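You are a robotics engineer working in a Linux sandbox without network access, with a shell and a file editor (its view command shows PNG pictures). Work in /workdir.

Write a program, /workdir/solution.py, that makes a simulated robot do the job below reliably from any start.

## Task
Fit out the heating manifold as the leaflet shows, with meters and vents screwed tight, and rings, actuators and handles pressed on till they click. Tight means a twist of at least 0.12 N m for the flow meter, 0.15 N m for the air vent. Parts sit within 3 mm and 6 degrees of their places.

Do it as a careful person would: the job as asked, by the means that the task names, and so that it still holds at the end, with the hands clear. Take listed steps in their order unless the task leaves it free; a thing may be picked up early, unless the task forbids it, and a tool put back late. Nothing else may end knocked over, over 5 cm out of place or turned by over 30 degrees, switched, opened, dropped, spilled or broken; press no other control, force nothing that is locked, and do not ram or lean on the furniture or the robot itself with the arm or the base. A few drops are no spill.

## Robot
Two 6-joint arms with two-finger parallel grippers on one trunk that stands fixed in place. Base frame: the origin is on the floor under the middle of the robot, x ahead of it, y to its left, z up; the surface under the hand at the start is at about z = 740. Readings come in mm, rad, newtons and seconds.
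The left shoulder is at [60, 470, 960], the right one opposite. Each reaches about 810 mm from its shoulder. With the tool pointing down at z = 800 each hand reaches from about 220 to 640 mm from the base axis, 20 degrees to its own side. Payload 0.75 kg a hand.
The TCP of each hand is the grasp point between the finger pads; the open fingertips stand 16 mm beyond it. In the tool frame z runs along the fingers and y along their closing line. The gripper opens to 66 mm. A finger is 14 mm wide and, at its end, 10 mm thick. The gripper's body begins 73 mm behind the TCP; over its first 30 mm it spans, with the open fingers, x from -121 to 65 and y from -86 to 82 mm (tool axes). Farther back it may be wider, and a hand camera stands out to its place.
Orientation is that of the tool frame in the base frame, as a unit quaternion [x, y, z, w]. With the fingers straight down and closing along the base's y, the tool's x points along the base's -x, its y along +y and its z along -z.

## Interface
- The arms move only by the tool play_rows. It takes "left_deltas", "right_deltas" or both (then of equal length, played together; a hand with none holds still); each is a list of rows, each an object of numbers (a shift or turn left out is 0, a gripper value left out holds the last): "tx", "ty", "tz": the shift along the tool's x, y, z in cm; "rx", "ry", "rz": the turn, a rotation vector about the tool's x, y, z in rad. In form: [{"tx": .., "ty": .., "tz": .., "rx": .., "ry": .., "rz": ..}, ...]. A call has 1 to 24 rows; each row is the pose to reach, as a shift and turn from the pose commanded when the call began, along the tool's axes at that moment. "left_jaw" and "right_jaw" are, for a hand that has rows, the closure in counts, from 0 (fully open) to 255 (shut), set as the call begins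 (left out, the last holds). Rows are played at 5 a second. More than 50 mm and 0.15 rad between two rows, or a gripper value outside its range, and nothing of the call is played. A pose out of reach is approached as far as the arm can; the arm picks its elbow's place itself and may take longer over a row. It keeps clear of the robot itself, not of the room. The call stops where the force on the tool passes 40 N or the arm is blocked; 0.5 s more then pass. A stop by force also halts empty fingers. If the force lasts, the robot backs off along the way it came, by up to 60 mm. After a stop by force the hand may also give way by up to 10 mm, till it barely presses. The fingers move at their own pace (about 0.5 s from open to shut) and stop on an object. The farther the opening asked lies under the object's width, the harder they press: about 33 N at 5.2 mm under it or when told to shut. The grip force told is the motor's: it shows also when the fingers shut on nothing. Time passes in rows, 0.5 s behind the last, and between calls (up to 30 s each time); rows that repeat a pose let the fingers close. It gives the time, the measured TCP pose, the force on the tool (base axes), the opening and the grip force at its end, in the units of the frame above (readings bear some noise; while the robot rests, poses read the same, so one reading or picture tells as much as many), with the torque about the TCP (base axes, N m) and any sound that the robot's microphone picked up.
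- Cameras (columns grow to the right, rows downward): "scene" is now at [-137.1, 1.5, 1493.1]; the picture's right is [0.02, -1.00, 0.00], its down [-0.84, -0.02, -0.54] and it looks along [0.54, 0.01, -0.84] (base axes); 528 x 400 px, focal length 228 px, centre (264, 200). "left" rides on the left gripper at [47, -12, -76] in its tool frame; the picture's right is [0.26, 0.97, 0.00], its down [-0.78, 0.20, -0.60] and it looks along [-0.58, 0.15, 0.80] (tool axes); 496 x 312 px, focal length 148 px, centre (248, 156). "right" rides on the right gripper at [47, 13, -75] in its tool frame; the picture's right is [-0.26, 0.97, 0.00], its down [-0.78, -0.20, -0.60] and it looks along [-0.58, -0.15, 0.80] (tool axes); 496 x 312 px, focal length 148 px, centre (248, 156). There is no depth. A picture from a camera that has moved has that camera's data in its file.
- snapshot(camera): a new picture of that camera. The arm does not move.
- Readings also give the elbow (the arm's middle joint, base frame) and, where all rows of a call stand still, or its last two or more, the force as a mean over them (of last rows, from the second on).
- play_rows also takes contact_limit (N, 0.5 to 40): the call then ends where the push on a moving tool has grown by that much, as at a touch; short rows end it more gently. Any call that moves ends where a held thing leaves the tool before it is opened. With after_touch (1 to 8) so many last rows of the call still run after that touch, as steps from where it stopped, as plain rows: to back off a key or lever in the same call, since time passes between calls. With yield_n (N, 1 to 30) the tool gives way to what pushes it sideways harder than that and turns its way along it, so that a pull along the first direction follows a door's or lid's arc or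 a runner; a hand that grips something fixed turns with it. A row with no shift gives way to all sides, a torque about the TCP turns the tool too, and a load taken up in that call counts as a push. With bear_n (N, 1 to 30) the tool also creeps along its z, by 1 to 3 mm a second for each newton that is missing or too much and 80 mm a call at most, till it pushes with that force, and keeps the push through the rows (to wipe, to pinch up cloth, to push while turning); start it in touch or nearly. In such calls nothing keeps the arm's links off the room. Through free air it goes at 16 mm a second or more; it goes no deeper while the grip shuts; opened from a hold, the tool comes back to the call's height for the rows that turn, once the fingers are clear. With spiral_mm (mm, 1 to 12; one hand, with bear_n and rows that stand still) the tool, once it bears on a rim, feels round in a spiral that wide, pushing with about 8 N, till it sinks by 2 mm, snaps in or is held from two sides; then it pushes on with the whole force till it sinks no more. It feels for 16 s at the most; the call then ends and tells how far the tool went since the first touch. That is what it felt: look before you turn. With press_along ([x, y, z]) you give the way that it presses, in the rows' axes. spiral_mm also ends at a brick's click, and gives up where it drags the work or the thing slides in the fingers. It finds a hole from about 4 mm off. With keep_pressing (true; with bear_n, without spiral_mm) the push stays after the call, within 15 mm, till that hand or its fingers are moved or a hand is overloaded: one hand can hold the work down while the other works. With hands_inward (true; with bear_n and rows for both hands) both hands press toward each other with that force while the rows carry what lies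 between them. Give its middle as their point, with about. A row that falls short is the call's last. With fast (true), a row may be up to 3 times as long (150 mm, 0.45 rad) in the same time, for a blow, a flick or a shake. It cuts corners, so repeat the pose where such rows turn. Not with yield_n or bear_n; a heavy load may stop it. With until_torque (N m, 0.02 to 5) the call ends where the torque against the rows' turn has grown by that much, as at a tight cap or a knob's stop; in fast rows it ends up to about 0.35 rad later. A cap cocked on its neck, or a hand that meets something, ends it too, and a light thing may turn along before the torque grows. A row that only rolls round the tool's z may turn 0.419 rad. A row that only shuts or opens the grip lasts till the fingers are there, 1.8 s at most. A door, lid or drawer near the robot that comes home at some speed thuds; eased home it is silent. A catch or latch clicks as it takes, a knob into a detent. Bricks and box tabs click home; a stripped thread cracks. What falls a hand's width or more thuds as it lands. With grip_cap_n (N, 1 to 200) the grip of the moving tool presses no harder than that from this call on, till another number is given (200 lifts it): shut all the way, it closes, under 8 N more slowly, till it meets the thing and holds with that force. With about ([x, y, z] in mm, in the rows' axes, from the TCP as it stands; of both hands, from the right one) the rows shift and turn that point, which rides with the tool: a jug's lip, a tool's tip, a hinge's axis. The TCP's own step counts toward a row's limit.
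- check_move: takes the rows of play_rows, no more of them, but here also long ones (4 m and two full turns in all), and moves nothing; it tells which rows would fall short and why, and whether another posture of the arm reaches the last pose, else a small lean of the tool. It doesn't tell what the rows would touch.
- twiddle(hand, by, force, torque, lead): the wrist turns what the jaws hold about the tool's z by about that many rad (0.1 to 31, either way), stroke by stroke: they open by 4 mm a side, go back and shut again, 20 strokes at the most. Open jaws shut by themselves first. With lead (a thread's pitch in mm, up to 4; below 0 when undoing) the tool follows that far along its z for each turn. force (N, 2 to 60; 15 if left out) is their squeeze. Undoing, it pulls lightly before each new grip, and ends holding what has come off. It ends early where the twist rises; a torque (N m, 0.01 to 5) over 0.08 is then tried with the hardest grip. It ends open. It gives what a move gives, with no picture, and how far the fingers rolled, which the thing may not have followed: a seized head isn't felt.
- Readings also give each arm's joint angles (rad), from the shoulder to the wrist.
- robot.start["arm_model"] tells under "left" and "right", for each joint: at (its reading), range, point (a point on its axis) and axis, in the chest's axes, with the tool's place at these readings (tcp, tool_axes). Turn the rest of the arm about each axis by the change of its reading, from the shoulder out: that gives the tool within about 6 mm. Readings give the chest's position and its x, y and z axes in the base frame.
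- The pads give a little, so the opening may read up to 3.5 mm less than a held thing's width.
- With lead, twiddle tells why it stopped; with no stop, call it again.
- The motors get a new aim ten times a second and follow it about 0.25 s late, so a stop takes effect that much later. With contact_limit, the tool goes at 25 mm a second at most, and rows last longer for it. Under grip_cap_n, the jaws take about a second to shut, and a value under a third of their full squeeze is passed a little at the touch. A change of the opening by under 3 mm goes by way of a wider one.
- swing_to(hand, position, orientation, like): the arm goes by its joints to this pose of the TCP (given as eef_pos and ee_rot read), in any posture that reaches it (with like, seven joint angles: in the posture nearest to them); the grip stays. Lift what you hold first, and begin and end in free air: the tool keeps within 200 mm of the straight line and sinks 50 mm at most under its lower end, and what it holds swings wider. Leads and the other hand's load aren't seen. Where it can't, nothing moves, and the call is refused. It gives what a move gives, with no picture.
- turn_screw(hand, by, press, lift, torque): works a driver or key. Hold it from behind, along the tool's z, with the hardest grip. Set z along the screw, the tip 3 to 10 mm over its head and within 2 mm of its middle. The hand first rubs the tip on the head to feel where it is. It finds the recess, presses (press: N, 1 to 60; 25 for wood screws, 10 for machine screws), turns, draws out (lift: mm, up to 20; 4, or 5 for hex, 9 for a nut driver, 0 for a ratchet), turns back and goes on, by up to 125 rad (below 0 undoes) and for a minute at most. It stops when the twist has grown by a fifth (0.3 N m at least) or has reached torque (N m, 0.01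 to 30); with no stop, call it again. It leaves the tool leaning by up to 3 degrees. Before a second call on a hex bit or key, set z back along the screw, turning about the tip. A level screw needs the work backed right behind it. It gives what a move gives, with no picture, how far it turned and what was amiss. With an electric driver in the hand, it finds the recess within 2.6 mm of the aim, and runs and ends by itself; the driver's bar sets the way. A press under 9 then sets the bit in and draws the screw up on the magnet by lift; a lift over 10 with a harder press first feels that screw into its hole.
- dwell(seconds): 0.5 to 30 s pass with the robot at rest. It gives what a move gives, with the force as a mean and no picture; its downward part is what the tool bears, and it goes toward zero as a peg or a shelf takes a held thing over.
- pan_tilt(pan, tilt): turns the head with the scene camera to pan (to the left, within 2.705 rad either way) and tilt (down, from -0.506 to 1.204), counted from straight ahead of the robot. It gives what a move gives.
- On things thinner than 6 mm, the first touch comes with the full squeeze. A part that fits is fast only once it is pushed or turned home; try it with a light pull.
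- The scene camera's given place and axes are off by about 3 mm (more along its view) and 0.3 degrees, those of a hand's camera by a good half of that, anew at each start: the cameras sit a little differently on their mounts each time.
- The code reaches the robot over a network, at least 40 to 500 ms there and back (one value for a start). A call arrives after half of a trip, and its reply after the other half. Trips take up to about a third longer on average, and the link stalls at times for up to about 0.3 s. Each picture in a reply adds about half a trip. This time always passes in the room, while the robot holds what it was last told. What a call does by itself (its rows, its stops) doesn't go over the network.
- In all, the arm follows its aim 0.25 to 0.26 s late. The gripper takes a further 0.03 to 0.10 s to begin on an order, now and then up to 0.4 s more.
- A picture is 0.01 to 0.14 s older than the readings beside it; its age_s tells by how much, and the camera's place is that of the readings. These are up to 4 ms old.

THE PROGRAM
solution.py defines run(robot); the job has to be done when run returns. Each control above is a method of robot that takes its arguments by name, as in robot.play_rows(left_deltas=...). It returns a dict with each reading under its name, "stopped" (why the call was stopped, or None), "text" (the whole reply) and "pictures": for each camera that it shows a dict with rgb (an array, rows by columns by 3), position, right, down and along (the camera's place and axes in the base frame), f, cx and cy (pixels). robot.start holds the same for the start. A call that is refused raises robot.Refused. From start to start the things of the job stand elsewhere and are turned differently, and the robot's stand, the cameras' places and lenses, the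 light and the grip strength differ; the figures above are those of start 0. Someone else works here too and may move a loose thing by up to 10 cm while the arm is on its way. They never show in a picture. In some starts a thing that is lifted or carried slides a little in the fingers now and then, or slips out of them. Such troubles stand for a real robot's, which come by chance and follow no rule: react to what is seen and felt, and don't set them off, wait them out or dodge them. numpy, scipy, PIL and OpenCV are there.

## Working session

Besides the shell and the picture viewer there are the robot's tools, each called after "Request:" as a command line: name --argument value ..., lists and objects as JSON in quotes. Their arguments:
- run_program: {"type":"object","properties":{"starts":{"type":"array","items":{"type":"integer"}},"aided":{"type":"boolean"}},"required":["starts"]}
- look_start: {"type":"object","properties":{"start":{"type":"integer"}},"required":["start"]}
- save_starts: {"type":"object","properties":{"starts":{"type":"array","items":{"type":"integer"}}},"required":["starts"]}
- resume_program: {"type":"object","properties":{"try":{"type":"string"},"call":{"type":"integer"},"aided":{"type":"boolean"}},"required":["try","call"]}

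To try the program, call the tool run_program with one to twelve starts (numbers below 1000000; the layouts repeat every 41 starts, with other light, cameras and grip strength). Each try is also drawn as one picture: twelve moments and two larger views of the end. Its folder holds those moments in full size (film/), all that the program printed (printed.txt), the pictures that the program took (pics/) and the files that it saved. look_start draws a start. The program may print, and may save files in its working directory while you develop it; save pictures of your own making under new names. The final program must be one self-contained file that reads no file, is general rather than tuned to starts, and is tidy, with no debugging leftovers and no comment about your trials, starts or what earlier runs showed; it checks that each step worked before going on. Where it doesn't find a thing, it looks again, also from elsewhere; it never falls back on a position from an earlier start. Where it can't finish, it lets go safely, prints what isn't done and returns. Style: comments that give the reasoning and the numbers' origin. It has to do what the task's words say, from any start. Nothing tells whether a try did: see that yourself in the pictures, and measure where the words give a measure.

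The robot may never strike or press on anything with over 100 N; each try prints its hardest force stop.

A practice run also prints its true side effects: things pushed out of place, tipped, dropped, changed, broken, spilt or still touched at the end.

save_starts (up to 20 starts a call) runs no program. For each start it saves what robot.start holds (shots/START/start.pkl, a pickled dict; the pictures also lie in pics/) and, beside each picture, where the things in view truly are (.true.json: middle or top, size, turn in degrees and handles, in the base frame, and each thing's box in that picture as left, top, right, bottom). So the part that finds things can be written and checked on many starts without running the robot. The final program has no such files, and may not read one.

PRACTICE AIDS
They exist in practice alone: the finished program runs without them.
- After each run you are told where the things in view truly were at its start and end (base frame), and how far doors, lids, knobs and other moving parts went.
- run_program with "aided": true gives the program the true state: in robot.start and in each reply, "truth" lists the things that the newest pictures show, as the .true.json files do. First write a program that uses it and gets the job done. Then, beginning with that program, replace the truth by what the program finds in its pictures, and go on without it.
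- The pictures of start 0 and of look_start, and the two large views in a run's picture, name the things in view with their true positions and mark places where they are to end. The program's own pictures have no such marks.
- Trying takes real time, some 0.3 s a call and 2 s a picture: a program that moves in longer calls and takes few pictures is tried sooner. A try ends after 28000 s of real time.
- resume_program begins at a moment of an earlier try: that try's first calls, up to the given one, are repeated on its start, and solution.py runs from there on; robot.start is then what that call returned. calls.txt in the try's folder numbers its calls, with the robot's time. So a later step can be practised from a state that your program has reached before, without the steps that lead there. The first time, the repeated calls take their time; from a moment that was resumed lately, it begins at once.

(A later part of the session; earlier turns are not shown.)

```bash
cd /workdir; cat src/g_plan.py tplan.py
```

```text
from f_scene import *  # DEV

# ---------------------------------------------------------------- room for the hand

def box_points(low, high, step):
    """Points on the faces of a box."""
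    axes = [np.linspace(a, b, int(np.ceil((b - a) / step)) + 1) for a, b in zip(low, high)]
    grid = np.stack(np.meshgrid(*axes), -1).reshape(-1, 3)
    return grid[((grid == low) | (grid == high)).any(1)]


# The gripper in the tool frame. Fingers: shut, but thickened by the least play of 3.5 mm a side.
# Body: the rail, the hand's camera, the housing on the other side, and the wrist.
FINGERS = np.array([[x, side * y, z] for z in (16, 11, 5, -2, -10, -19, -29, -40, -51, -62, -73) for side in (-1, 1)
                    for x in finger_half_width(z) * np.linspace(-1, 1, 3 if z > -5 else 5)
                    for y in (0.01, 3.5 + finger_thickness(z))], np.float32)
BODY = np.vstack([box_points(np.array(low), np.array(high), 24) for low, high in (
    ((-20, -84, -80), (20, 84, PALM)), ((35, -22, -73), (58, 22, -72)), ((64, -22, -90), (65, 22, -83)),
    ((-121, -24, -97), (-38, 24, -96)), ((-121, -24, -135), (-120, 24, -116)),
    ((-38, -35, -225), (32, 35, -90)))]).astype(np.float32)
BODY = BODY[np.unique(np.round(BODY / 12), axis=0, return_index=True)[1]]


def finger_points(tools, widths):
    """The fingers at these poses, set for parts of these widths."""
    tools = tools.astype(np.float32)
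    spread = (np.asarray(widths)[..., None] / 2 * tools[..., :3, 1]).astype(np.float32)
    return apply(tools, FINGERS) + np.sign(FINGERS[:, 1:2]) * spread[..., None, :]


class Heights:
    """A plan of how high things stand, 1 mm a cell, widened by several margins."""

    CORNER, SHAPE = np.array([100, -850]), (780, 1600)
    MARGINS = (1.5, 3.5, 5.5, 8.5, 16.5)
    PLAY = (3.5, 4.5, 5.5, 7.0)      # how far beside a part each finger opens, for each of the first four
    TRAVEL_FLOOR = TABLE_Z + 98      # over a flow meter on the board, in case one has been moved

    def __init__(self, solids):
        plan = np.full(self.SHAPE, 10 * TABLE_Z, np.uint16)      # in tenths of a millimetre
        for solid in sorted(solids, key=lambda s: s[:, 2].max()):
            outline = cv2.convexHull(np.round(16 * (solid[:, :2] - self.CORNER)[:, ::-1]).astype(np.int32))
            cv2.fillConvexPoly(plan, outline, round(10 * solid[:, 2].max()), shift=4)
        self.plans = [cv2.dilate(plan, np.ones((3, 3)))]
        for step in np.diff(self.MARGINS).astype(int):
            disc = norm(pixel_grid((-step, -step), (2 * step + 1,) * 2)) < step + 0.4
            self.plans.append(cv2.dilate(self.plans[-1], disc.astype(np.uint8)))

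    def cells(self, points):
        rows, columns = (np.clip(points[..., k] + np.float32(0.5 - self.CORNER[k]), 0, self.SHAPE[k] - 1).astype(np.int32) for k in (0, 1))
        return rows * self.SHAPE[1] + columns

    def gap(self, points, level):
        """How far a set of points (last but one axis) stays above everything."""
        return (points[..., 2] - np.float32(0.1) * self.plans[level].take(self.cells(points))).min(-1)

    def room(self, tools, widths, sink=0.0):
        """For each pose the number of margins (0 to 4) by which the fingers pass; 0 if the body doesn't.

        sink is how much lower than usual the hand may come.
        """
        room = np.zeros(len(tools), int)
        left = np.flatnonzero(self.gap(apply(tools.astype(np.float32), BODY), 3) > 6 - sink)
        fingers = finger_points(tools[left], np.broadcast_to(widths, len(tools))[left])
        for level in range(4):
            free = self.gap(fingers, level) > 1.2 - sink
            left, fingers = left[free], fingers[free]
            room[left] += 1
        return room

    def free_to_travel(self, tools, arm):
        """Whether the hand and its load keep well clear of everything at these poses."""
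        points = [finger_points(tools, arm.opening), apply(tools, BODY)]
        if arm.load:
            points.append(apply(tools @ arm.load.pose, arm.load.kind.points))
        points = np.concatenate(points, -2)
        return (self.gap(points, 4) > 14) & (points[..., 2].min(-1) > self.TRAVEL_FLOOR)

    def spots(self, radius, table_edge):
        """Places on the table or the board with level ground within a radius, and how far that reaches."""
        plan = self.plans[0][::4, ::4]
        level = (cv2.morphologyEx(plan, cv2.MORPH_GRADIENT, np.ones((2, 2))) == 0) & (plan < 10 * (TABLE_Z + BOARD_HEIGHT + 1))
        level[:max(0, int(table_edge + 10 - self.CORNER[0]) // 4)] = False
        reach = 4 * cv2.distanceTransform(level.astype(np.uint8), cv2.DIST_L2, 5)
        cells = np.argwhere(reach > radius)
        return np.column_stack([4 * cells + self.CORNER, plan[tuple(cells.T)] / 10]), reach[tuple(cells.T)]


# ---------------------------------------------------------------- grasps and plans
#
# Plans are compared by a cost in which 1 is about as bad as leaning the hand by 45 degrees.

# tool: the tool's pose in the part's frame as the fingers come; held: the same once they have shut.
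# width: what they shut to; span: what they have to clear when open.
GRASP = np.dtype([("tool", float, (4, 4)), ("held", float, (4, 4)), ("width", float), ("span", float), ("cost", float)])


def square_grasps(kind):
    """The grasps that close squarely across a part's axis; the fingers may come at any angle to it.

    Held at 45 degrees, a lying part is brought upright by leaning the hand over from one side to the other.
    """
    found = []
    x, z = np.meshgrid(np.arange(-27, 27.1), np.arange(0.25, kind.length, 0.5) - kind.length / 2)
    # A handle may be held across its thickness, at the hub or on a wing, or by the wings' ends.
    for across, aside in ((0, 0), (0, -21), (0, 21), (1, 0)) if kind.winged else ((1, 0),):
        # How far the part stands out toward a finger, over the plane in which the finger lies.
        relief = np.zeros_like(x)
        for s in kind.stack:
            half = s[across] * (np.abs(x) < s[1 - across]) if kind.winged else np.sqrt(np.maximum(s[0] ** 2 - x ** 2, 0))
            relief = np.maximum(relief, half * (z > s[-2]) * (z < s[-1]))
        points, relief = np.column_stack([x[relief > 0], 0 * x[relief > 0], z[relief > 0]]), relief[relief > 0]
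        side = pose(np.zeros(3), turn((1 - across) * np.pi / 2 * EZ))
        for slant, hold, depth in itertools.product(range(-144, 145, 8), kind.holds, (0, 4, 8, 11, 14.5)):
            along = turn(slant * DEG * EY) @ -EZ
            tool = tool_pose(aside * EX + (hold - kind.length / 2) * EZ - depth * along, along, EY)
            u, _, w = apply(inverse(tool), points).T
            inside = np.minimum(FINGER_TIP - w, finger_half_width(w) - np.abs(u))
            half = relief[inside > -1.5].max()
            touched = (inside > 0.5) & (w > -10) & (relief > half - 0.15)
            if not touched.any() or w.min() < PALM + 14:
                continue
            # A short line of contact lets the part swivel, and one near the pad's rim may be missed.
            line, margin = np.ptp(points[touched, 2]), inside[touched].max()
            if line >= 5 and margin >= 2.4:
                # Thin stems and wings, a handle's span and a hexagon's corners are poor holds.
                poor = half > 25 or half < 5 or (kind is METER and half > 12)
                found.append((side @ tool, side @ tool, 2 * half, 2 * half,
                              0.25 * max(0, 6 - margin) + 0.15 * max(0, 9 - line)
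                              + 0.01 * abs(hold - kind.holds[0]) + 0.8 * poor + 0.05 * abs(aside)))
    return np.array(found, GRASP)


def awkward_grasps(kind, square):
    """Grasps that only serve to get a hemmed-in part into the open."""
    # With half the usual play, and 17 degrees askew, so that closing swings a slim part into line.
    found = [(tool, held, width, span - 3.5, cost + 1.5) for tool, held, width, span, cost in square]
    for axis, sign in itertools.product(np.eye(3) if kind.winged else [EX], (-1, 1)):
        twist = pose(np.zeros(3), turn(sign * 17 * DEG * axis))
        for tool, held, width, span, cost in square[(square["width"] < 24) & (np.abs(square["tool"][:, :3, 1] @ axis) < 0.5)]:
            pads = (tool @ [0, 0, 8, 1])[:3]
            found.append((pose(pads) @ twist @ pose(-pads) @ tool, held, width, span + 6, cost + 2))
    # End to end along the part's axis; a handle by the height of one wing.
    ends = [([0, y, 3.5], 14) for y in (-17, 17)] if kind.winged else [([0, 0, 0], kind.length)] * (kind.length < 55)
    for (middle, width), azimuth, depth in itertools.product(ends, range(0, 360, 15) if kind.winged else [0], (6, 10, 13.5)):
        along = heading(azimuth * DEG)
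        tool = tool_pose(middle - depth * along, along, EZ)
        found.append((tool, tool, width, width, 1.5 + 0.05 * depth))
    return np.array(found, GRASP)


def frames_of(kind, placed):
    """All the poses in which a part would look as it does at this one."""
    frames = placed @ kind.symmetries
    return np.concatenate([frames, frames @ pose(np.zeros(3), turn(np.pi * EY))]) if kind is RING else frames


class Plan:
    """To take a thing, seen as lying in a frame, with an arm by a grasp; cost counts all that follows, too."""

    def __init__(self, cost, thing, arm, grasp, frame):
        self.cost, self.thing, self.arm, self.grasp, self.frame = cost, thing, arm, grasp, frame
        self.seat = None      # where to fit it, or else ...
        self.rest = None      # ... the pose at which to set it down, or else ...
        self.avoid = None     # ... it goes anywhere in the open, away from this point


class Planner:
    DETOUR = 2.5         # setting a part down and taking it up again
    EASY = 3.2           # up to this, a part is taken as it lies

    def __init__(self, scene, arms):
        self.scene, self.arms = scene, arms
        self.square = {kind: square_grasps(kind) for kind in KINDS}
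        self.any_grasp = {kind: np.concatenate([square, awkward_grasps(kind, square)]) for kind, square in self.square.items()}
        self.setbacks = []      # tool poses at which something went wrong

    def rate(self, arms, heights, tools, spans, rise=60 * EZ, eased=False):
        """Each arm's cost of working at these tool poses; inf where the hand can't, or can't leave by the shift rise.

        Plans are made with stricter limits than they are carried out with (eased), as no grip comes out quite as planned.
        """
        costs = np.full((len(arms), len(tools)), np.inf)
        lean, skew = np.arccos(np.clip(-tools[:, 2, 2], -1, 1)), np.abs(tools[:, 2, 1])
        left = np.flatnonzero((lean < (58 + 7 * eased) * DEG) & (skew < 0.7 + 0.08 * eased))
        for arm, row in zip(arms, costs):
            q = np.stack([arm.joints(tools[left]), arm.joints(shifted(tools[left], rise))])
            # Leave the joints some room for corrections, more so where the elbow or the wrist is nearly straight.
            slack = np.minimum(q - JOINT_LOW, JOINT_HIGH - q).min((0, 2))
            straight = np.minimum(q[..., 2] - 0.42, q[..., 4] - 0.32).min(0)
            strain = np.maximum(0, 1 - straight / 0.42) + 0.15 * np.abs(q[0, :, 3]) + 0.04 * np.abs(q[0, :, 5])
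            row[left] = np.where((slack > 0.06 - 0.04 * eased) & (straight > -0.05 * eased), strain, np.inf)
        left = np.flatnonzero(np.isfinite(costs).any(0))
        room = heights.room(tools[left], np.broadcast_to(spans, len(tools))[left], 2.7 * eased)
        costs[:, left] += np.array([np.inf, 2.5, 1.0, 0.3, 0.0])[room] + (lean[left] / (45 * DEG)) ** 2 + 1.5 * skew[left]
        for setback in self.setbacks:
            distance, rotation = apart(tools[left], setback)
            costs[:, left] += 1.2 * np.exp(-(distance / 20) ** 2 - (rotation / 0.6) ** 2)
        return costs

    def options(self, heights, kind, placed, grasps, rise=60 * EZ):
        """For each arm and grasp, the least cost of holding a part at this pose, and the frame that gives it."""
        frames = frames_of(kind, placed)
        table = np.stack([self.rate(self.arms, heights, (batch[:, None] @ grasps["tool"]).reshape(-1, 4, 4),
                                    np.tile(grasps["span"], len(batch)), rise).reshape(len(self.arms), len(batch), -1)
                          for batch in np.split(frames, max(1, len(frames) // 12))], 1).reshape(len(self.arms), len(frames), -1)
        return table.min(1), frames[table.argmin(1)]

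    def takings(self, thing, grasps, gone=()):
        """The options for taking a thing up, if some other things were gone."""
        seat = self.scene.seat_around(thing)
        return self.options(Heights(self.scene.solids([thing, *gone], seat)), thing.kind, thing.pose, grasps,
                            self.rise_from(seat) if seat else 60 * EZ)

    def rise_from(self, seat):
        """From where a part comes to its seat: along its axis, and from above."""
        return self.scene.seat_pose(seat)[:3, 2] * (seat.entry + seat.guide + 15) + 25 * EZ

    def resting_places(self, heights, kind, tilts, avoid=None):
        """(cost, pose) for setting a part down: where both arms get at it, and where either does with ease."""
        places = []
        for tilt in tilts:
            upright = tilt in (0, 180)
            spots, reach = heights.spots(12 + (kind.radius if upright else norm(kind.points).max()), self.scene.table_edge)
            # Near the table's edge a part might roll off, and near the manifold it would be in the way.
            costs = np.maximum(60 - reach, 0) / 40 + np.maximum(self.scene.table_edge + 90 - spots[:, 0], 0) / 50
            costs[~self.scene.in_work_area(spots) | (apply(inverse(self.scene.manifold.pose), spots)[:, 0] > -235)] = np.inf
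            if avoid is not None:
                costs += np.maximum(230 - norm(spots[:, :2] - avoid[:2]), 0) / 15
            # An upright hand works best from 330 to 530 mm from its shoulder.
            stretch = [(np.maximum(np.abs(norm(spots[:, :2] - arm.shoulder[:2]) - 430) - 100, 0) / 90) ** 2 for arm in self.arms]
            for strain in [sum(stretch)] * (6 if upright else 2) + stretch * (2 if upright else 1):
                if not np.isfinite(costs).any():
                    break
                best = np.argmin(costs + strain)
                for azimuth in np.arange(0, 180 if upright else 360, 30) if kind.winged or not upright else (0,):
                    rotation = turn(azimuth * DEG * EZ) @ turn(tilt * DEG * EY)
                    places.append((costs[best] + kind.rests[tilt], pose(spots[best] + kind.lowest(rotation) * EZ, rotation)))
                costs[norm(spots - spots[best]) < 35] = np.inf
        return places

    def fitting(self, thing, seat):
        """The first step of the best way to get a thing onto a seat, or None."""
        kind, grasps = thing.kind, self.square[thing.kind]
        taking, frames = self.takings(thing, grasps)
        if np.isinf(taking).all():
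            return None
        heights, holding = Heights(self.scene.solids([thing])), grasps["cost"]
        fitting = holding + self.options(Heights(self.scene.solids([thing], seat)), kind, self.scene.seat_pose(seat),
                                         grasps, self.rise_from(seat))[0]
        total, rests = taking + fitting, np.full(taking.shape, None)
        places, tables = [], []
        # Resting places are dear to rate, so each batch is only tried if the plan is still poor.
        for batch, good in (([0], self.DETOUR), ([tilt for tilt in kind.rests if tilt], 2 * self.DETOUR + 2)):
            if total.min() < fitting.min() + good + 0.5:
                break
            more = self.resting_places(heights, kind, batch)
            places, tables = places + more, tables + [self.options(heights, kind, rest, grasps)[0] for _, rest in more]
            if not places:
                continue
            onward, table = fitting, np.array(tables)
            for _ in range(3):      # the cost from having it in hand, with up to three more stops
                from_place = (table + onward).min((1, 2)) + [cost for cost, _ in places] + self.DETOUR
                by_place = table + holding + from_place[:, None, None]
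                onward = np.minimum(fitting, by_place.min(0))
            better = taking + by_place.min(0) < total
            total, rests = np.where(better, taking + by_place.min(0), total), np.where(better, by_place.argmin(0), rests)
        best = np.unravel_index(total.argmin(), total.shape)
        if np.isinf(total[best]):
            return None
        plan = Plan(total[best], thing, self.arms[best[0]], grasps[best[1]], frames[best])
        plan.seat, plan.rest = (seat, None) if rests[best] is None else (None, places[rests[best]][1])
        return plan

    def moving(self, thing, avoid):
        """The best way to take a thing by any grasp at all and put it in the open, or None."""
        grasps = self.any_grasp[thing.kind]
        costs, frames = self.takings(thing, grasps)
        costs = costs + grasps["cost"]
        best = np.unravel_index(costs.argmin(), costs.shape)
        if np.isinf(costs[best]):
            return None
        plan = Plan(costs[best], thing, self.arms[best[0]], grasps[best[1]], frames[best])
        plan.avoid = avoid
        return plan

    def clearing(self, thing, grasps):
        """A plan that moves another part out of the way to a thing, if that makes taking it much easier."""
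        def ease(gone):
            return (self.takings(thing, grasps, gone)[0] + grasps["cost"]).min()

        # A leaning hand reaches over parts up to 230 mm away.
        gone = sorted((t for t in self.scene.parts() if t is not thing and norm(t.middle - thing.middle) < 230),
                      key=lambda t: -norm(t.middle - thing.middle))
        now, freed = ease([]), ease(gone)
        if now < self.EASY or not freed + 1.5 < now:
            return None
        for other in list(gone):
            if ease([t for t in gone if t is not other]) <= min(max(freed + 0.7, self.EASY), now - 1.5):
                gone.remove(other)
        return min(filter(None, (self.moving(other, thing.middle) for other in gone)), key=lambda plan: plan.cost, default=None)

    def next_step(self, seat):
        """What to take up next for a seat, or None."""
        things = self.scene.parts(seat.kind)
        plans = [self.fitting(thing, seat) for thing in things]
        # Something seen only once may be a mistake.
        plan = min(filter(None, plans), key=lambda plan: plan.cost + 2 * max(0, 2 - plan.thing.belief), default=None)
        if plan:
            return self.clearing(plan.thing, self.square[seat.kind]) or plan
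        for thing in things:
            plan = (self.clearing(thing, self.square[seat.kind]) or self.moving(thing, thing.middle)
                    or self.clearing(thing, self.any_grasp[seat.kind]))
            if plan:
                return plan
        return None
"""offline: plans for every layout from the truth"""
from runlib import *
import f_scene
f_scene.Eyes=lambda:None
FIX=pickle.load(open('/workdir/data/fixes.pkl','rb'))
def add(sc,k,c,a=EZ,w=EY):
    s=Sighting(k,c,a,w,.5,.01); s.seen=3; t=Thing(s,sc); sc.things.append(t); return t
def scene_of(T,fx={}):
    sc=Scene(); b=[t for t in T if t['name']=='manifold kit board'][0]['centre']; sc.board.state=np.array([b[0]-.5,b[1],0]); sc.manifold.state=np.array([b[0]-.5,b[1]-437,-np.pi/2]); sc.table_edge=b[0]-202; sc.located=True
    for t in T:
        c=np.array(t['centre'],float)
        if t['name'] in NAMES:
            k=NAMES.index(t['name']); w=heading(np.array(t['yaw']*DEG)); a=turn(w*t['tilt']*DEG)@EZ
            if tuple(t['centre']) in fx:
                P=fx[tuple(t['centre'])][0]
                if k not in(6,7) or t['tilt']<80: a,w=P[:3,2],P[:3,1]
                elif a@P[:3,2]<0: a=-a
            add(sc,k,c,a,w)
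        elif 'pack' in t['name']: add(sc,PACK,c)
        elif t['name']=='manifold leaflet':
            a=t['yaw']*DEG; e,bb=heading(np.array(a)),heading(np.array(a+np.pi/2))
            for g in(1,-1): add(sc,CORNER,c*[1,1,0]-g*e*210-bb*96.5+740*EZ,g*e)
    return sc
def truth(s):
    D=pickle.load(open('/workdir/data/A%d.pkl'%s,'rb')); T=[]
    for t in D['first']+[t for v in D['views'] for t in v['truth']]:
        if not any(t['name']==u['name'] and norm(np.subtract(t['centre'],u['centre']))<6 for u in T): T.append(t)
    arms=[Kinematics(s,*a) for s,a in zip(('left','right'),D['arms'])]
    for a,n in zip(arms,('left','right')): a.side=n
    return arms,T
class Dry(Hands):
    def __init__(s,P): s.planner,s.scene=P,P.scene
    def set_down(s,arm,rest): s.rest=rest
IMS=[]
def play(P,sc,tag,seats=None):
    o=[]; D=Dry(P)
    for seat in seats or sc.seats:
        for n in range(8):
            if not sc.parts(seat.kind): o.append('none'); break
            p=P.next_step(seat)
            if p is None:
                th=sc.parts(seat.kind)[0]; o.append('\n  FAIL %s %s tilt %.0f %s\n'%(seat.name,th.middle-sc.board.pose[:3,3],angle(th.axis,EZ)/DEG,why(P,sc,th))); IMS.append(text(plan_image(sc,th.middle,th,110),tag)); sc.forget(th); break
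            th=p.thing; g=p.grasp; name='%s%s%d:%.1f'%(th.kind.name[-6:-2].strip(),p.arm.side[0].upper(),round(angle(g['held'][:3,2],-EZ)/DEG),p.cost)
            if p.avoid is not None and th.middle is p.avoid: IMS.append(text(plan_image(sc,th.middle,th,110),tag+' rescue'))
            sc.forget(th)
            if p.seat: o.append(name+'.' if p.cost>3.2 else '.'); break
            if p.rest is None:
                p.arm.load=Load(th.kind,inverse(g['held']),g['width']); D.put_away(p.arm,p.avoid); p.rest=D.rest
                o.append('[%s %s%+.0f>%d]'%('RESCUE' if th.middle is p.avoid else 'CLEAR',name,g['span']-g['width'],round(angle(p.rest[:3,2],EZ)/DEG)))
            else: o.append(name+'>%d'%round(angle(p.rest[:3,2],EZ)/DEG) if p.cost>7.5 or angle(p.rest[:3,2],EZ)>.1 else '>')
            add(sc,th.mark,p.rest[:3,3],p.rest[:3,2],p.rest[:3,1])
        else: o.append('LOOP')
        seat.filled=True
    return ''.join(x if len(x)==1 else ' '+x+' ' for x in o)
if __name__=='__main__':
    P=None
    for s in map(int,sys.argv[1:]):
        arms,T=truth(s); sc=scene_of(T,FIX[s]); t0=time.process_time()
        if P is None: P=Planner(sc,arms); print({k.name:(len(P.square[k]),len(g)) for k,g in P.any_grasp.items()},time.process_time()-t0)
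        P.scene,P.arms=sc,arms; o=play(P,sc,str(s))
        print(s,sc.board.state[:2],'%.0fs'%(time.process_time()-t0),o,flush=True)
        if IMS: grid(IMS,5,'v/fail.png')
```

```bash
cd /workdir; cat src/h_work.py
```

```text
from g_plan import *  # DEV

# ---------------------------------------------------------------- handling a part

class Load:
    """A part between the fingers. They fix its y and keep its axis square to y; it may still slide and swivel."""

    def __init__(self, kind, held, width):
        self.kind, self.width = kind, width
        self.pose = self.gripped = held       # in the tool frame: as known now, and as expected from the grip
        self.spreads = np.array([0.9, 0.9, 0.03])

    def moved(self, change):
        """The gripped pose after a slide along the tool's x and z and a swivel about its y."""
        return pose(self.gripped[:3, 3] + [change[0], 0, change[1]], turn(change[2] * EY) @ self.gripped[:3, :3])

    def observe(self, eyes, view):
        """Corrects the pose by a picture; returns whether that showed the part."""
        guesses = [view.tool @ t for t in (self.pose, self.moved([0, 8, 0]), self.moved([0, 0, 0.4]), self.moved([0, 0, -0.4]))]
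        sightings = eyes.refine(view, [Sighting(self.kind.index, t[:3, 3], t[:3, 2], t[:3, 1]) for t in guesses], 3)
        s = sightings[0] if sightings[0].seen > 0.8 else max(sightings, key=lambda s: s.seen)
        if s.seen < 0.4:
            return False
        axes, expected = view.tool[:3, :3], view.tool @ self.gripped
        slides, swivel = axes[:, [0, 2]], np.cross(axes[:, 1], expected[:3, 2])
        axis = -s.axis if self.kind is RING and s.axis @ expected[:3, 2] < 0 else s.axis
        weight = np.zeros((3, 3))
        weight[:2, :2], weight[2, 2] = slides.T @ s.weight @ slides, swivel @ s.axis_weight @ swivel + 1e-3
        seen = np.append(np.linalg.solve(weight[:2, :2], slides.T @ s.weight @ (s.middle - expected[:3, 3])),
                         np.arctan2(axis @ swivel, axis @ expected[:3, 2]))
        if misfit(seen, np.linalg.inv(np.linalg.inv(weight) + np.diag(self.spreads ** 2))) > 20:
            self.spreads = np.array([5.0, 5.0, 0.25])      # it has slid, so the picture knows better
        self.pose = self.moved(np.linalg.solve(weight + np.diag(self.spreads ** -2), weight @ seen))
        return True


class Hands:
    """The steps that the job is made of. Each checks its outcome and raises Trouble if that is wrong."""

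    def __init__(self, robot):
        self.robot, self.scene = robot, Scene()
        self.arms = [Arm(robot, "left"), Arm(robot, "right")]
        self.planner = Planner(self.scene, self.arms)
        self.parked = set()
        self.last_seen = {}      # for each kind, where a part of it was last in a hand

    # -------- getting there

    def way_up(self, arm, q, heights):
        """Joint readings from q upward, 10 mm apart, and the index of the first from which the hand may travel."""
        poses = shifted(arm.true(q), np.arange(10, 260, 10)[:, None] * EZ)
        ups = arm.joints(poses)
        straight = np.cumprod(arm.reaches(poses) & (ups[:, 2] > 0.4) & (np.abs(ups - np.vstack([q, ups[:-1]])) < 0.3).all(1))
        way = np.vstack([q, ups[straight > 0]])
        # Where the arm is too short to go on straight up, the shoulder lifts it as a whole.
        way = np.vstack([way, way[-1] - np.outer(0.016 * np.arange(1, 31), np.eye(6)[1])])
        free = heights.free_to_travel(arm.true(way), arm)
        return way, int(free.argmax()) if free.any() else len(way) - 1

    def travel(self, arm, goal, descend=True):
        """Goes up, over and (with descend) straight down to a pose; the other arm first makes way."""
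        for other in self.arms:
            if other is not arm:
                self.park(other)
        self.parked.discard(arm)
        self.go_over(arm, goal, descend)

    def go_over(self, arm, goal, descend):
        if not arm.reaches(goal):
            raise Trouble("a pose is out of reach")
        heights = Heights(self.scene.solids())
        (up, i), (down, j) = (self.way_up(arm, q, heights) for q in (arm.q, arm.joints(goal)))
        for extra in range(0, 30, 2):
            rise, fall = up[:i + extra + 1], down[:j + extra + 1]
            over = np.linspace(rise[-1], fall[-1], 40)
            if heights.free_to_travel(arm.true(over), arm).all():
                break
        else:
            raise Trouble("there is no free way")
        distances, rotations = apart(arm.true(over[:-1]), arm.true(over[1:]))
        over = np.linspace(over[0], over[-1], int(max(distances.max() / 32, rotations.max() / 0.1) * 39) + 2)
        # The top is held for a row, so that the lagging arm doesn't cut the corner on its way down.
        fall = fall if descend else fall[j:]
        stopped = arm.follow(np.vstack([rise[2::2], over, *([fall[-1], fall[:-1:2][::-1]] if len(fall) > 1 else [])]))
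        self.feel_load(arm)
        if stopped:
            raise Trouble("the way was stopped: %s" % stopped)

    def park(self, arm):
        """High up in front of its own shoulder, an arm is clear of the other one and of everything on the table."""
        if arm not in self.parked:
            self.go_over(arm, pointing_down([330, arm.shoulder[1] * 1.06, 1060]), True)
            self.parked.add(arm)

    def hover(self, arm, goal):
        """Goes to where the hand's camera has a good view of what lies at the goal, and takes a picture."""
        backed = [shifted(goal, -back * goal[:3, 2]) for back in (70, 45, 20, 0)]
        self.travel(arm, next((t for t in backed if arm.reaches(t)), goal), descend=False)
        return arm.look()

    def look_over(self, point, yaw=0.0, back=0.0, arm=None, search=True):
        """Takes in a picture of a point from above. With yaw 0 the camera looks away from the arm's shoulder."""
        arm = arm or min(self.arms, key=lambda arm: norm(arm.shoulder - point))
        outward = unit((point - arm.shoulder) * [1, 1, 0])
        yaw += np.arctan2(*outward[1::-1])
        # The camera looks 36 degrees past the fingers, so they hang before the point; if that is too far out, nearer in.
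        poses = np.array([pointing_down([*(point - back * heading(yaw) - inward * outward)[:2], max(point[2] + 90, TABLE_Z + 135)],
                                        yaw, lean * outward) for inward in [*range(0, 200, 20), -40, -80] for lean in (0.0, 0.3)])
        poses = poses[arm.reaches(poses) & (Heights(self.scene.solids()).gap(apply(poses, BODY), 4) > -60)]
        if not len(poses):
            return None
        if not arm.load:
            arm.aim_jaws(FULL_OPENING)
        self.travel(arm, poses[0], descend=False)
        view = arm.look()
        self.scene.observe(view, search)
        return view

    def rise(self, arm):
        """Goes straight up till the hand is free to travel; returns why it was stopped, or None."""
        way, top = self.way_up(arm, arm.q, Heights(self.scene.solids()))
        return arm.follow(way[np.r_[1:top:2, top]]) if top else None

    # -------- taking and leaving

    def feel_load(self, arm):
        if arm.load and arm.opening < 3:
            kind, arm.load = arm.load.kind, None
            self.last_seen[kind] = arm.tool[:3, 3] * [1, 1, 0] + TABLE_Z * EZ
            raise Trouble("the %s slipped out" % kind.name)

    def best_tool(self, arm, heights, frames, held, span, rise=60 * EZ):
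        """Of the frames that a part may take, the one that suits the hand best, and the opening to work with."""
        tools = frames @ inverse(held)
        for eased in (False, True):
            costs = self.planner.rate([arm], heights, tools, span, rise, eased)[0] + 0.1 * apart(tools, arm.tool)[1]
            best = costs.argmin()
            if np.isfinite(costs[best]):
                room = heights.room(tools[best:best + 1], span, 2.7 * eased)[0]
                return frames[best], min(span + 2 * heights.PLAY[room - 1], FULL_OPENING)
        raise Trouble("there is no room for the hand")

    def sight(self, thing, view):
        """Takes in a picture that has to show the thing."""
        before = thing.sightings[-1]
        self.scene.observe(view)
        if thing.sightings[-1] is before or thing not in self.scene.things:
            thing.belief -= 1
            self.scene.tidy()
            raise Trouble("the %s isn't where it was" % thing.kind.name)

    def pick(self, plan):
        arm, thing, kind = plan.arm, plan.thing, plan.thing.kind
        grasp, held, width, span, _ = plan.grasp
        seat = self.scene.seat_around(thing)
        self.last_seen[kind] = thing.middle

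        def choose(frames):
            if not len(frames):
                raise Trouble("the %s lies otherwise than it seemed" % kind.name)
            return self.best_tool(arm, Heights(self.scene.solids([thing], seat)), frames, inverse(grasp), span,
                                  self.planner.rise_from(seat) if seat else 60 * EZ)

        arm.aim_jaws(FULL_OPENING)
        view = self.hover(arm, plan.frame @ grasp)
        thing.doubt()
        self.sight(thing, view)
        frame, _ = choose(frames_of(kind, thing.pose))
        # A second look from just over the part: it is sharper, and someone may have moved the part meanwhile.
        tips = finger_points(frame @ grasp, width)[:, 2].min()
        self.travel(arm, shifted(frame @ grasp, max(apply(frame, kind.points)[:, 2].max() + 8 - tips, 22) * EZ))
        self.sight(thing, arm.look())
        frames = frames_of(kind, thing.pose)
        frame, opening = choose(frames[apart(frames, frame)[1] < 0.45])
        goal = frame @ grasp
        # Should this fail, the next plan will rather try another way.
        self.planner.setbacks.append(goal)
        arm.aim_jaws(opening)
        arm.settle(shifted(goal, (arm.tool[2, 3] - goal[2, 3]) * EZ), EZ, 1.0)
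        if arm.opening > opening + 2:
            arm.stay()
        stopped = arm.move(goal, 8)
        if not stopped:
            arm.settle(goal, EZ, 1.0)
        if stopped or arm.tool[2, 3] - goal[2, 3] > 3.5:
            raise Trouble("the fingers met something on their way to the %s" % kind.name)
        arm.grip(0)
        # The pads give by up to 3.5 mm, and a hexagon is 3.5 mm narrower over its flats.
        if not -5.5 < arm.opening - width < 2.5:
            closed = arm.opening
            arm.grip(opening)
            raise Trouble("the fingers closed to %.0f mm on the %s, not to %.0f" % (closed, kind.name, width))
        # Closing squares the part up with the pads; what remains of the hand's miss is a slide and a swivel.
        load, missed = Load(kind, inverse(held), width), inverse(arm.tool) @ goal @ inverse(held)
        slide, swivel = missed[:3, 3] - load.pose[:3, 3], rotvec(missed[:3, :3] @ load.pose[:3, :3].T)[1]
        load.pose = load.gripped = load.moved([slide[0], slide[2], swivel])
        if thing.axis[2] < 0.999 or span != width:
            load.spreads = np.array([1.3, 1.3, 0.07])
        arm.load = load
        self.scene.forget(thing)
        self.lift(arm, seat)
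        self.planner.setbacks.pop()

    def lift(self, arm, seat):
        """Takes the load up, first drawing it out of a seat or from under the manifold if it lies there."""
        if seat:
            shifts = [(seat.entry + seat.guide + 10) * self.scene.seat_pose(seat)[:3, 2]]
        else:
            heights, points = Heights(self.scene.solids()), apply(arm.tool @ arm.load.pose, arm.load.kind.points)
            shifts = [reach * heading(azimuth) for reach in range(0, 70, 10) for azimuth in np.arange(12) * 30 * DEG]
            shift = next((s for s in shifts if heights.gap(points + s + 45 * EZ, 0) > 0 and self.planner.rate(
                [arm], heights, shifted(arm.tool, s + 15 * EZ)[None], arm.load.width, 45 * EZ, True) < np.inf), 0 * EZ)
            shifts = [15 * EZ, shift + 15 * EZ] if shift.any() else [24 * EZ]
        stopped = any(arm.move(goal, 8) for goal in [shifted(arm.tool, s) for s in shifts]) or self.rise(arm)
        self.feel_load(arm)
        if stopped:
            raise Trouble("the lift was stopped: %s" % arm.reply["stopped"])

    def let_go(self, arm, opening):
        arm.restate_command()
        arm.grip(opening)
        arm.load = None

    def set_down(self, arm, rest):
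        load, kind = arm.load, arm.load.kind
        frame, _ = self.best_tool(arm, Heights(self.scene.solids()), frames_of(kind, rest), load.pose, load.width)
        view = self.hover(arm, frame @ inverse(load.pose))
        self.scene.observe(view)
        load.observe(self.scene.eyes, view)
        heights = Heights(self.scene.solids())
        if heights.gap(apply(rest, kind.points), 2) < -2:
            raise Trouble("the place for the %s is taken" % kind.name)
        frame, opening = self.best_tool(arm, heights, frames_of(kind, rest), load.pose, load.width)
        goal = frame @ inverse(load.pose)
        self.travel(arm, shifted(goal, 14 * EZ))
        # The soft arm turns 1.5 mm too many into a touch of 2 N or so.
        if not arm.move(shifted(goal, -1.5 * EZ), 4) and arm.tool[2, 3] > goal[2, 3] + 1.8:
            arm.settle(goal, EZ, 4.0)
        self.feel_load(arm)
        self.let_go(arm, opening + 4)
        self.scene.expect(kind, rest)
        self.last_seen[kind] = rest[:3, 3]
        self.rise(arm)

    def put_away(self, arm, avoid=None):
        """Sets the load down at the best place that its grip allows."""
        load, kind, heights = arm.load, arm.load.kind, Heights(self.scene.solids())
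        places = self.planner.resting_places(heights, kind, kind.rests, avoid)
        # At worst it is let go just as it hangs under upright fingers, when these or it are nearly down.
        for cost, rest in places[::3]:
            hanging = pointing_down(0 * EZ, np.arctan2(*(rest[:3, 3] - arm.shoulder)[1::-1])) @ load.pose
            up = max(-apply(hanging, kind.points)[:, 2].min(), FINGER_TIP + 4) - kind.lowest(rest[:3, :3])
            places.append((cost + 8, shifted(hanging, rest[:3, 3] + up * EZ)))
        costs = [cost + self.planner.rate([arm], heights, frames_of(kind, rest) @ inverse(load.pose), load.width).min()
                 for cost, rest in places]
        if not np.isfinite(costs).any():
            raise Trouble("there is no place for the %s" % kind.name)
        self.set_down(arm, places[np.argmin(costs)][1])

    # -------- fitting

    def aim(self, arm, high):
        """Finds the manifold and the load anew in a picture; from high up, the hand looks on till the manifold is sure."""
        view = arm.look()
        self.scene.observe(view, search=False)
        if arm.load:
            arm.load.observe(self.scene.eyes, view)
        for yaw in (0.0, 1.0, -1.0, 2.0) * high:
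            if self.scene.manifold.missed == 0 and self.scene.manifold.agreeing >= 2:
                return
            self.look_over(apply(self.scene.manifold.pose, [[-90, 0, 100]])[0], yaw, 60, arm, search=False)
        if high:
            raise Trouble("the manifold isn't where it was")

    def fit(self, arm, seat):
        scene, load, mouth = self.scene, arm.load, seat.entry + seat.guide

        def goal(out):
            """The tool pose at which the part is this far out of its place."""
            return shifted(scene.manifold.pose @ local, out * axis) @ inverse(load.pose)

        def remaining():
            return (arm.tool @ load.pose - scene.seat_pose(seat))[:3, 3] @ axis

        scene.manifold.doubt(1.0)
        for high in (True, False):
            frame, opening = self.best_tool(arm, Heights(scene.solids(bare=seat)), frames_of(seat.kind, scene.seat_pose(seat)),
                                            load.pose, load.width, self.planner.rise_from(seat))
            local, axis = inverse(scene.manifold.pose) @ frame, frame[:3, 2] * np.sign(frame[:3, 2] @ scene.seat_pose(seat)[:3, 2])
            self.travel(arm, goal(mouth + 12 + 6 * high), descend=not high)
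            self.aim(arm, high)
        arm.move(goal(mouth + 5), 4)
        arm.settle(goal(mouth + 5), axis)
        arm.clicked = False
        self.trace("over", arm, remaining())  # DEV
        # 6 mm too far on a rim are under 10 N on the soft arm, so the way in is tried in such stages.
        for out in sorted({max(out, seat.thread) for out in (mouth - 6, seat.entry - 6, 0)}, reverse=True):
            arm.move(goal(out), 6 if out > seat.entry - 7 and remaining() < mouth else 3)
            self.feel_load(arm)
            self.trace("stage %d" % out, arm, remaining())  # DEV
            if remaining() > out + 3:
                break
        # An upright part that is well into its hole drops the rest of the way; the others have to be pushed home.
        drops = not seat.clicks and seat.kind is not CAP
        near = seat.thread + (0.4 * (seat.entry - seat.thread) if drops else 2.5)
        push = dict(press_along=(-axis @ arm.tool[:3, :3]).tolist())
        if remaining() > near and not arm.clicked:
            arm.stay(2, bear_n=12, spiral_mm=4.5, **push)
            self.trace("spiral", arm, remaining())  # DEV
        for force in (14, 20, 26) if seat.clicks else () if drops else (8,):
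            if not arm.clicked and remaining() < 6:
                arm.stay(6, bear_n=force, **push)
                self.trace("push %d" % force, arm, remaining())  # DEV
        scene.manifold.doubt(1.5)
        self.feel_load(arm)
        if not (arm.clicked if seat.clicks else remaining() < near + 0.5):
            short = remaining()
            self.planner.setbacks.append(goal(0))
            arm.move(goal(mouth + 10), 6)
            load.spreads = np.maximum(load.spreads, [2.0, 2.0, 0.08])
            raise Trouble("the %s stuck %.0f mm short" % (seat.name, short))
        self.let_go(arm, opening)
        seat.filled, seat.done = True, seat.clicks
        self.rise(arm)

    def inspect(self, seat):
        """Makes sure by pictures that a part sits in its place; if it doesn't, it counts as loose again."""
        scene, sightings = self.scene, []
        allowed = 2.6 + 1.6 * seat.thread * (seat.turned < 2 * np.pi)
        for yaw in (0.0, 1.3, -1.3, 2.2):
            view = self.look_over(scene.seat_pose(seat)[:3, 3], yaw, 70, search=False)
            t = scene.seat_pose(seat)
            axis = t[:3, 2]
            guesses = [Sighting(seat.kind.index, t[:3, 3] + out * axis, axis, t[:3, 1]) for out in (0, 7)]
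            s = max(scene.eyes.refine(view, guesses, 3), key=lambda s: s.seen) if view else guesses[0]
            # Where on the seat's axis the part is seen, if it is on that axis.
            out = axis @ s.weight @ (s.middle - t[:3, 3]) / misfit(axis, s.weight)
            self.trace("inspect seen %.2f out %.1f sd %.1f off %.1f tilt %.0f" % (s.seen, out, misfit(axis, s.weight) ** -0.5, misfit(s.middle - t[:3, 3] - out * axis, loosened(s.weight, 1.0)), angle(s.axis, axis) / DEG), seat)  # DEV
            if s.seen > 0.5 and misfit(s.middle - t[:3, 3] - out * axis, loosened(s.weight, 1.0)) < 12 and angle(s.axis, axis) < 0.3:
                sightings.append((out, misfit(axis, s.weight)))
                outs, weights = np.transpose(sightings)
                if np.average(outs, weights=weights) + (yaw < 2) * weights.sum() ** -0.5 < allowed:
                    return
        seat.filled = seat.done = False
        seat.turned, self.last_seen[seat.kind] = 0.0, t[:3, 3]
        scene.expect(seat.kind, t)
        raise Trouble("the %s doesn't sit in its place" % seat.name)

    def stroke_range(self, heights, arm, tool, width):
        """The joints for the start of the longest clockwise roll that has room, and that roll's length."""
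        q = np.tile(arm.joints(tool), (109, 1))
        q[:, 5] = arm.sign * np.linspace(-2.7, 2.7, 109)
        room = heights.room(arm.true(q), width)
        for least in (3, 2, 1):
            # For each roll, how many more follow it without a break.
            runs = np.array([np.cumprod(room[i:i + 55] >= least).sum() for i in range(len(q))])
            if runs.max() > (30 if least > 1 else 8):
                break
        else:
            raise Trouble("there is no room to turn")
        return q[runs.argmax()], 0.05 * (runs.max() - 1)

    def tighten(self, seat):
        """Screws a part down by strokes of the wrist, with the fingers straight over its top."""
        scene, kind = self.scene, seat.kind
        # The width held and the TCP's height over the foot. A meter is held just over its hexagon,
        # since a weak grip slips on its thin tube at little more than the twist that is asked for.
        width, hold = (19.5, 43) if kind is METER else (30.4, 59)

        def grip_point():
            return scene.seat_pose(seat)[:3, 3] + (hold - kind.length / 2) * EZ

        arm = min(self.arms, key=lambda arm: norm(arm.shoulder - grip_point()))
        q, stroke = self.stroke_range(Heights(scene.solids(bare=seat)), arm, pointing_down(grip_point()), width)
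        arm.aim_jaws(FULL_OPENING)
        self.travel(arm, arm.true(q), descend=False)
        self.aim(arm, False)
        goal = pose(grip_point(), arm.true(q)[:3, :3])
        above = shifted(goal, (kind.length + seat.thread + 3 + FINGER_TIP - hold) * EZ)
        arm.grip(width + 8)
        arm.move(above)
        arm.settle(above, EZ, 1.0)
        if not arm.move(goal, 8):
            arm.settle(goal, EZ)
        # The wrist's own friction shows in the torque; the readings while the part is loose tell how much.
        loose, snug, limit = [0.06], [], seat.turned + 4.5 * 2 * np.pi

        def tight():
            """Readings scatter by 0.03 N m, so one has to be far over the mark, a few well over it, or many just over it."""
            return any(len(snug) >= least and np.mean(snug[-count:]) > factor * seat.torque
                       for least, count, factor in ((2, 1, 2.3), (4, 3, 1.6), (12, 8, 1.1)))

        while not tight() and seat.turned < limit and len(snug) < 20:
            arm.grip(0)
            if abs(arm.opening - width) > 4.5:
                arm.grip(width + 8)
                raise Trouble("the fingers missed the %s" % seat.name)
            left = stroke
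            while not tight() and left > 0.05:
                # The thread has three turns; then the twist rises within half a rad, so that bit goes in short steps.
                if snug:
                    went = arm.roll(min(0.12, left), 0.13)
                else:
                    went = arm.roll(left, 0.3 if seat.turned + left < 17 else 0.12, until_torque=seat.torque)
                twist = arm.moment[2] - np.median(loose)
                if arm.reply["stopped"] or twist > 0.6 * seat.torque:
                    snug.append(max(twist, 0))
                elif len(snug) < 3 or max(twist, *snug[-2:]) < 0.6 * seat.torque:
                    loose, snug = loose + [arm.moment[2]], []
                else:
                    snug.append(twist)
                # Fingers that slip for long work their way off the part, so they take it anew after 0.6 rad.
                seat.turned, left = seat.turned + went, min(left - max(went, 0.05), 0.6 if snug else np.inf)
                note("twist", round(seat.turned, 2), round(arm.moment[2], 3), arm.reply["stopped"] and "STOP", arm.reply[arm.side + "_finger_force"], arm.robot.yaw(kind, arm))  # DEV
            self.let_go(arm, width + 8)
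            if not tight():
                arm.roll((q[5] - arm.q[5]) * arm.sign, 0.4)
        scene.manifold.doubt(1.5)
        self.rise(arm)
        if not tight():
            raise Trouble("the %s doesn't get tight" % seat.name)
        if seat.turned < 16:      # too early for three turns: it may be cocked
            self.inspect(seat)

    def trace(self, *words):  # DEV
        pass  # DEV
```

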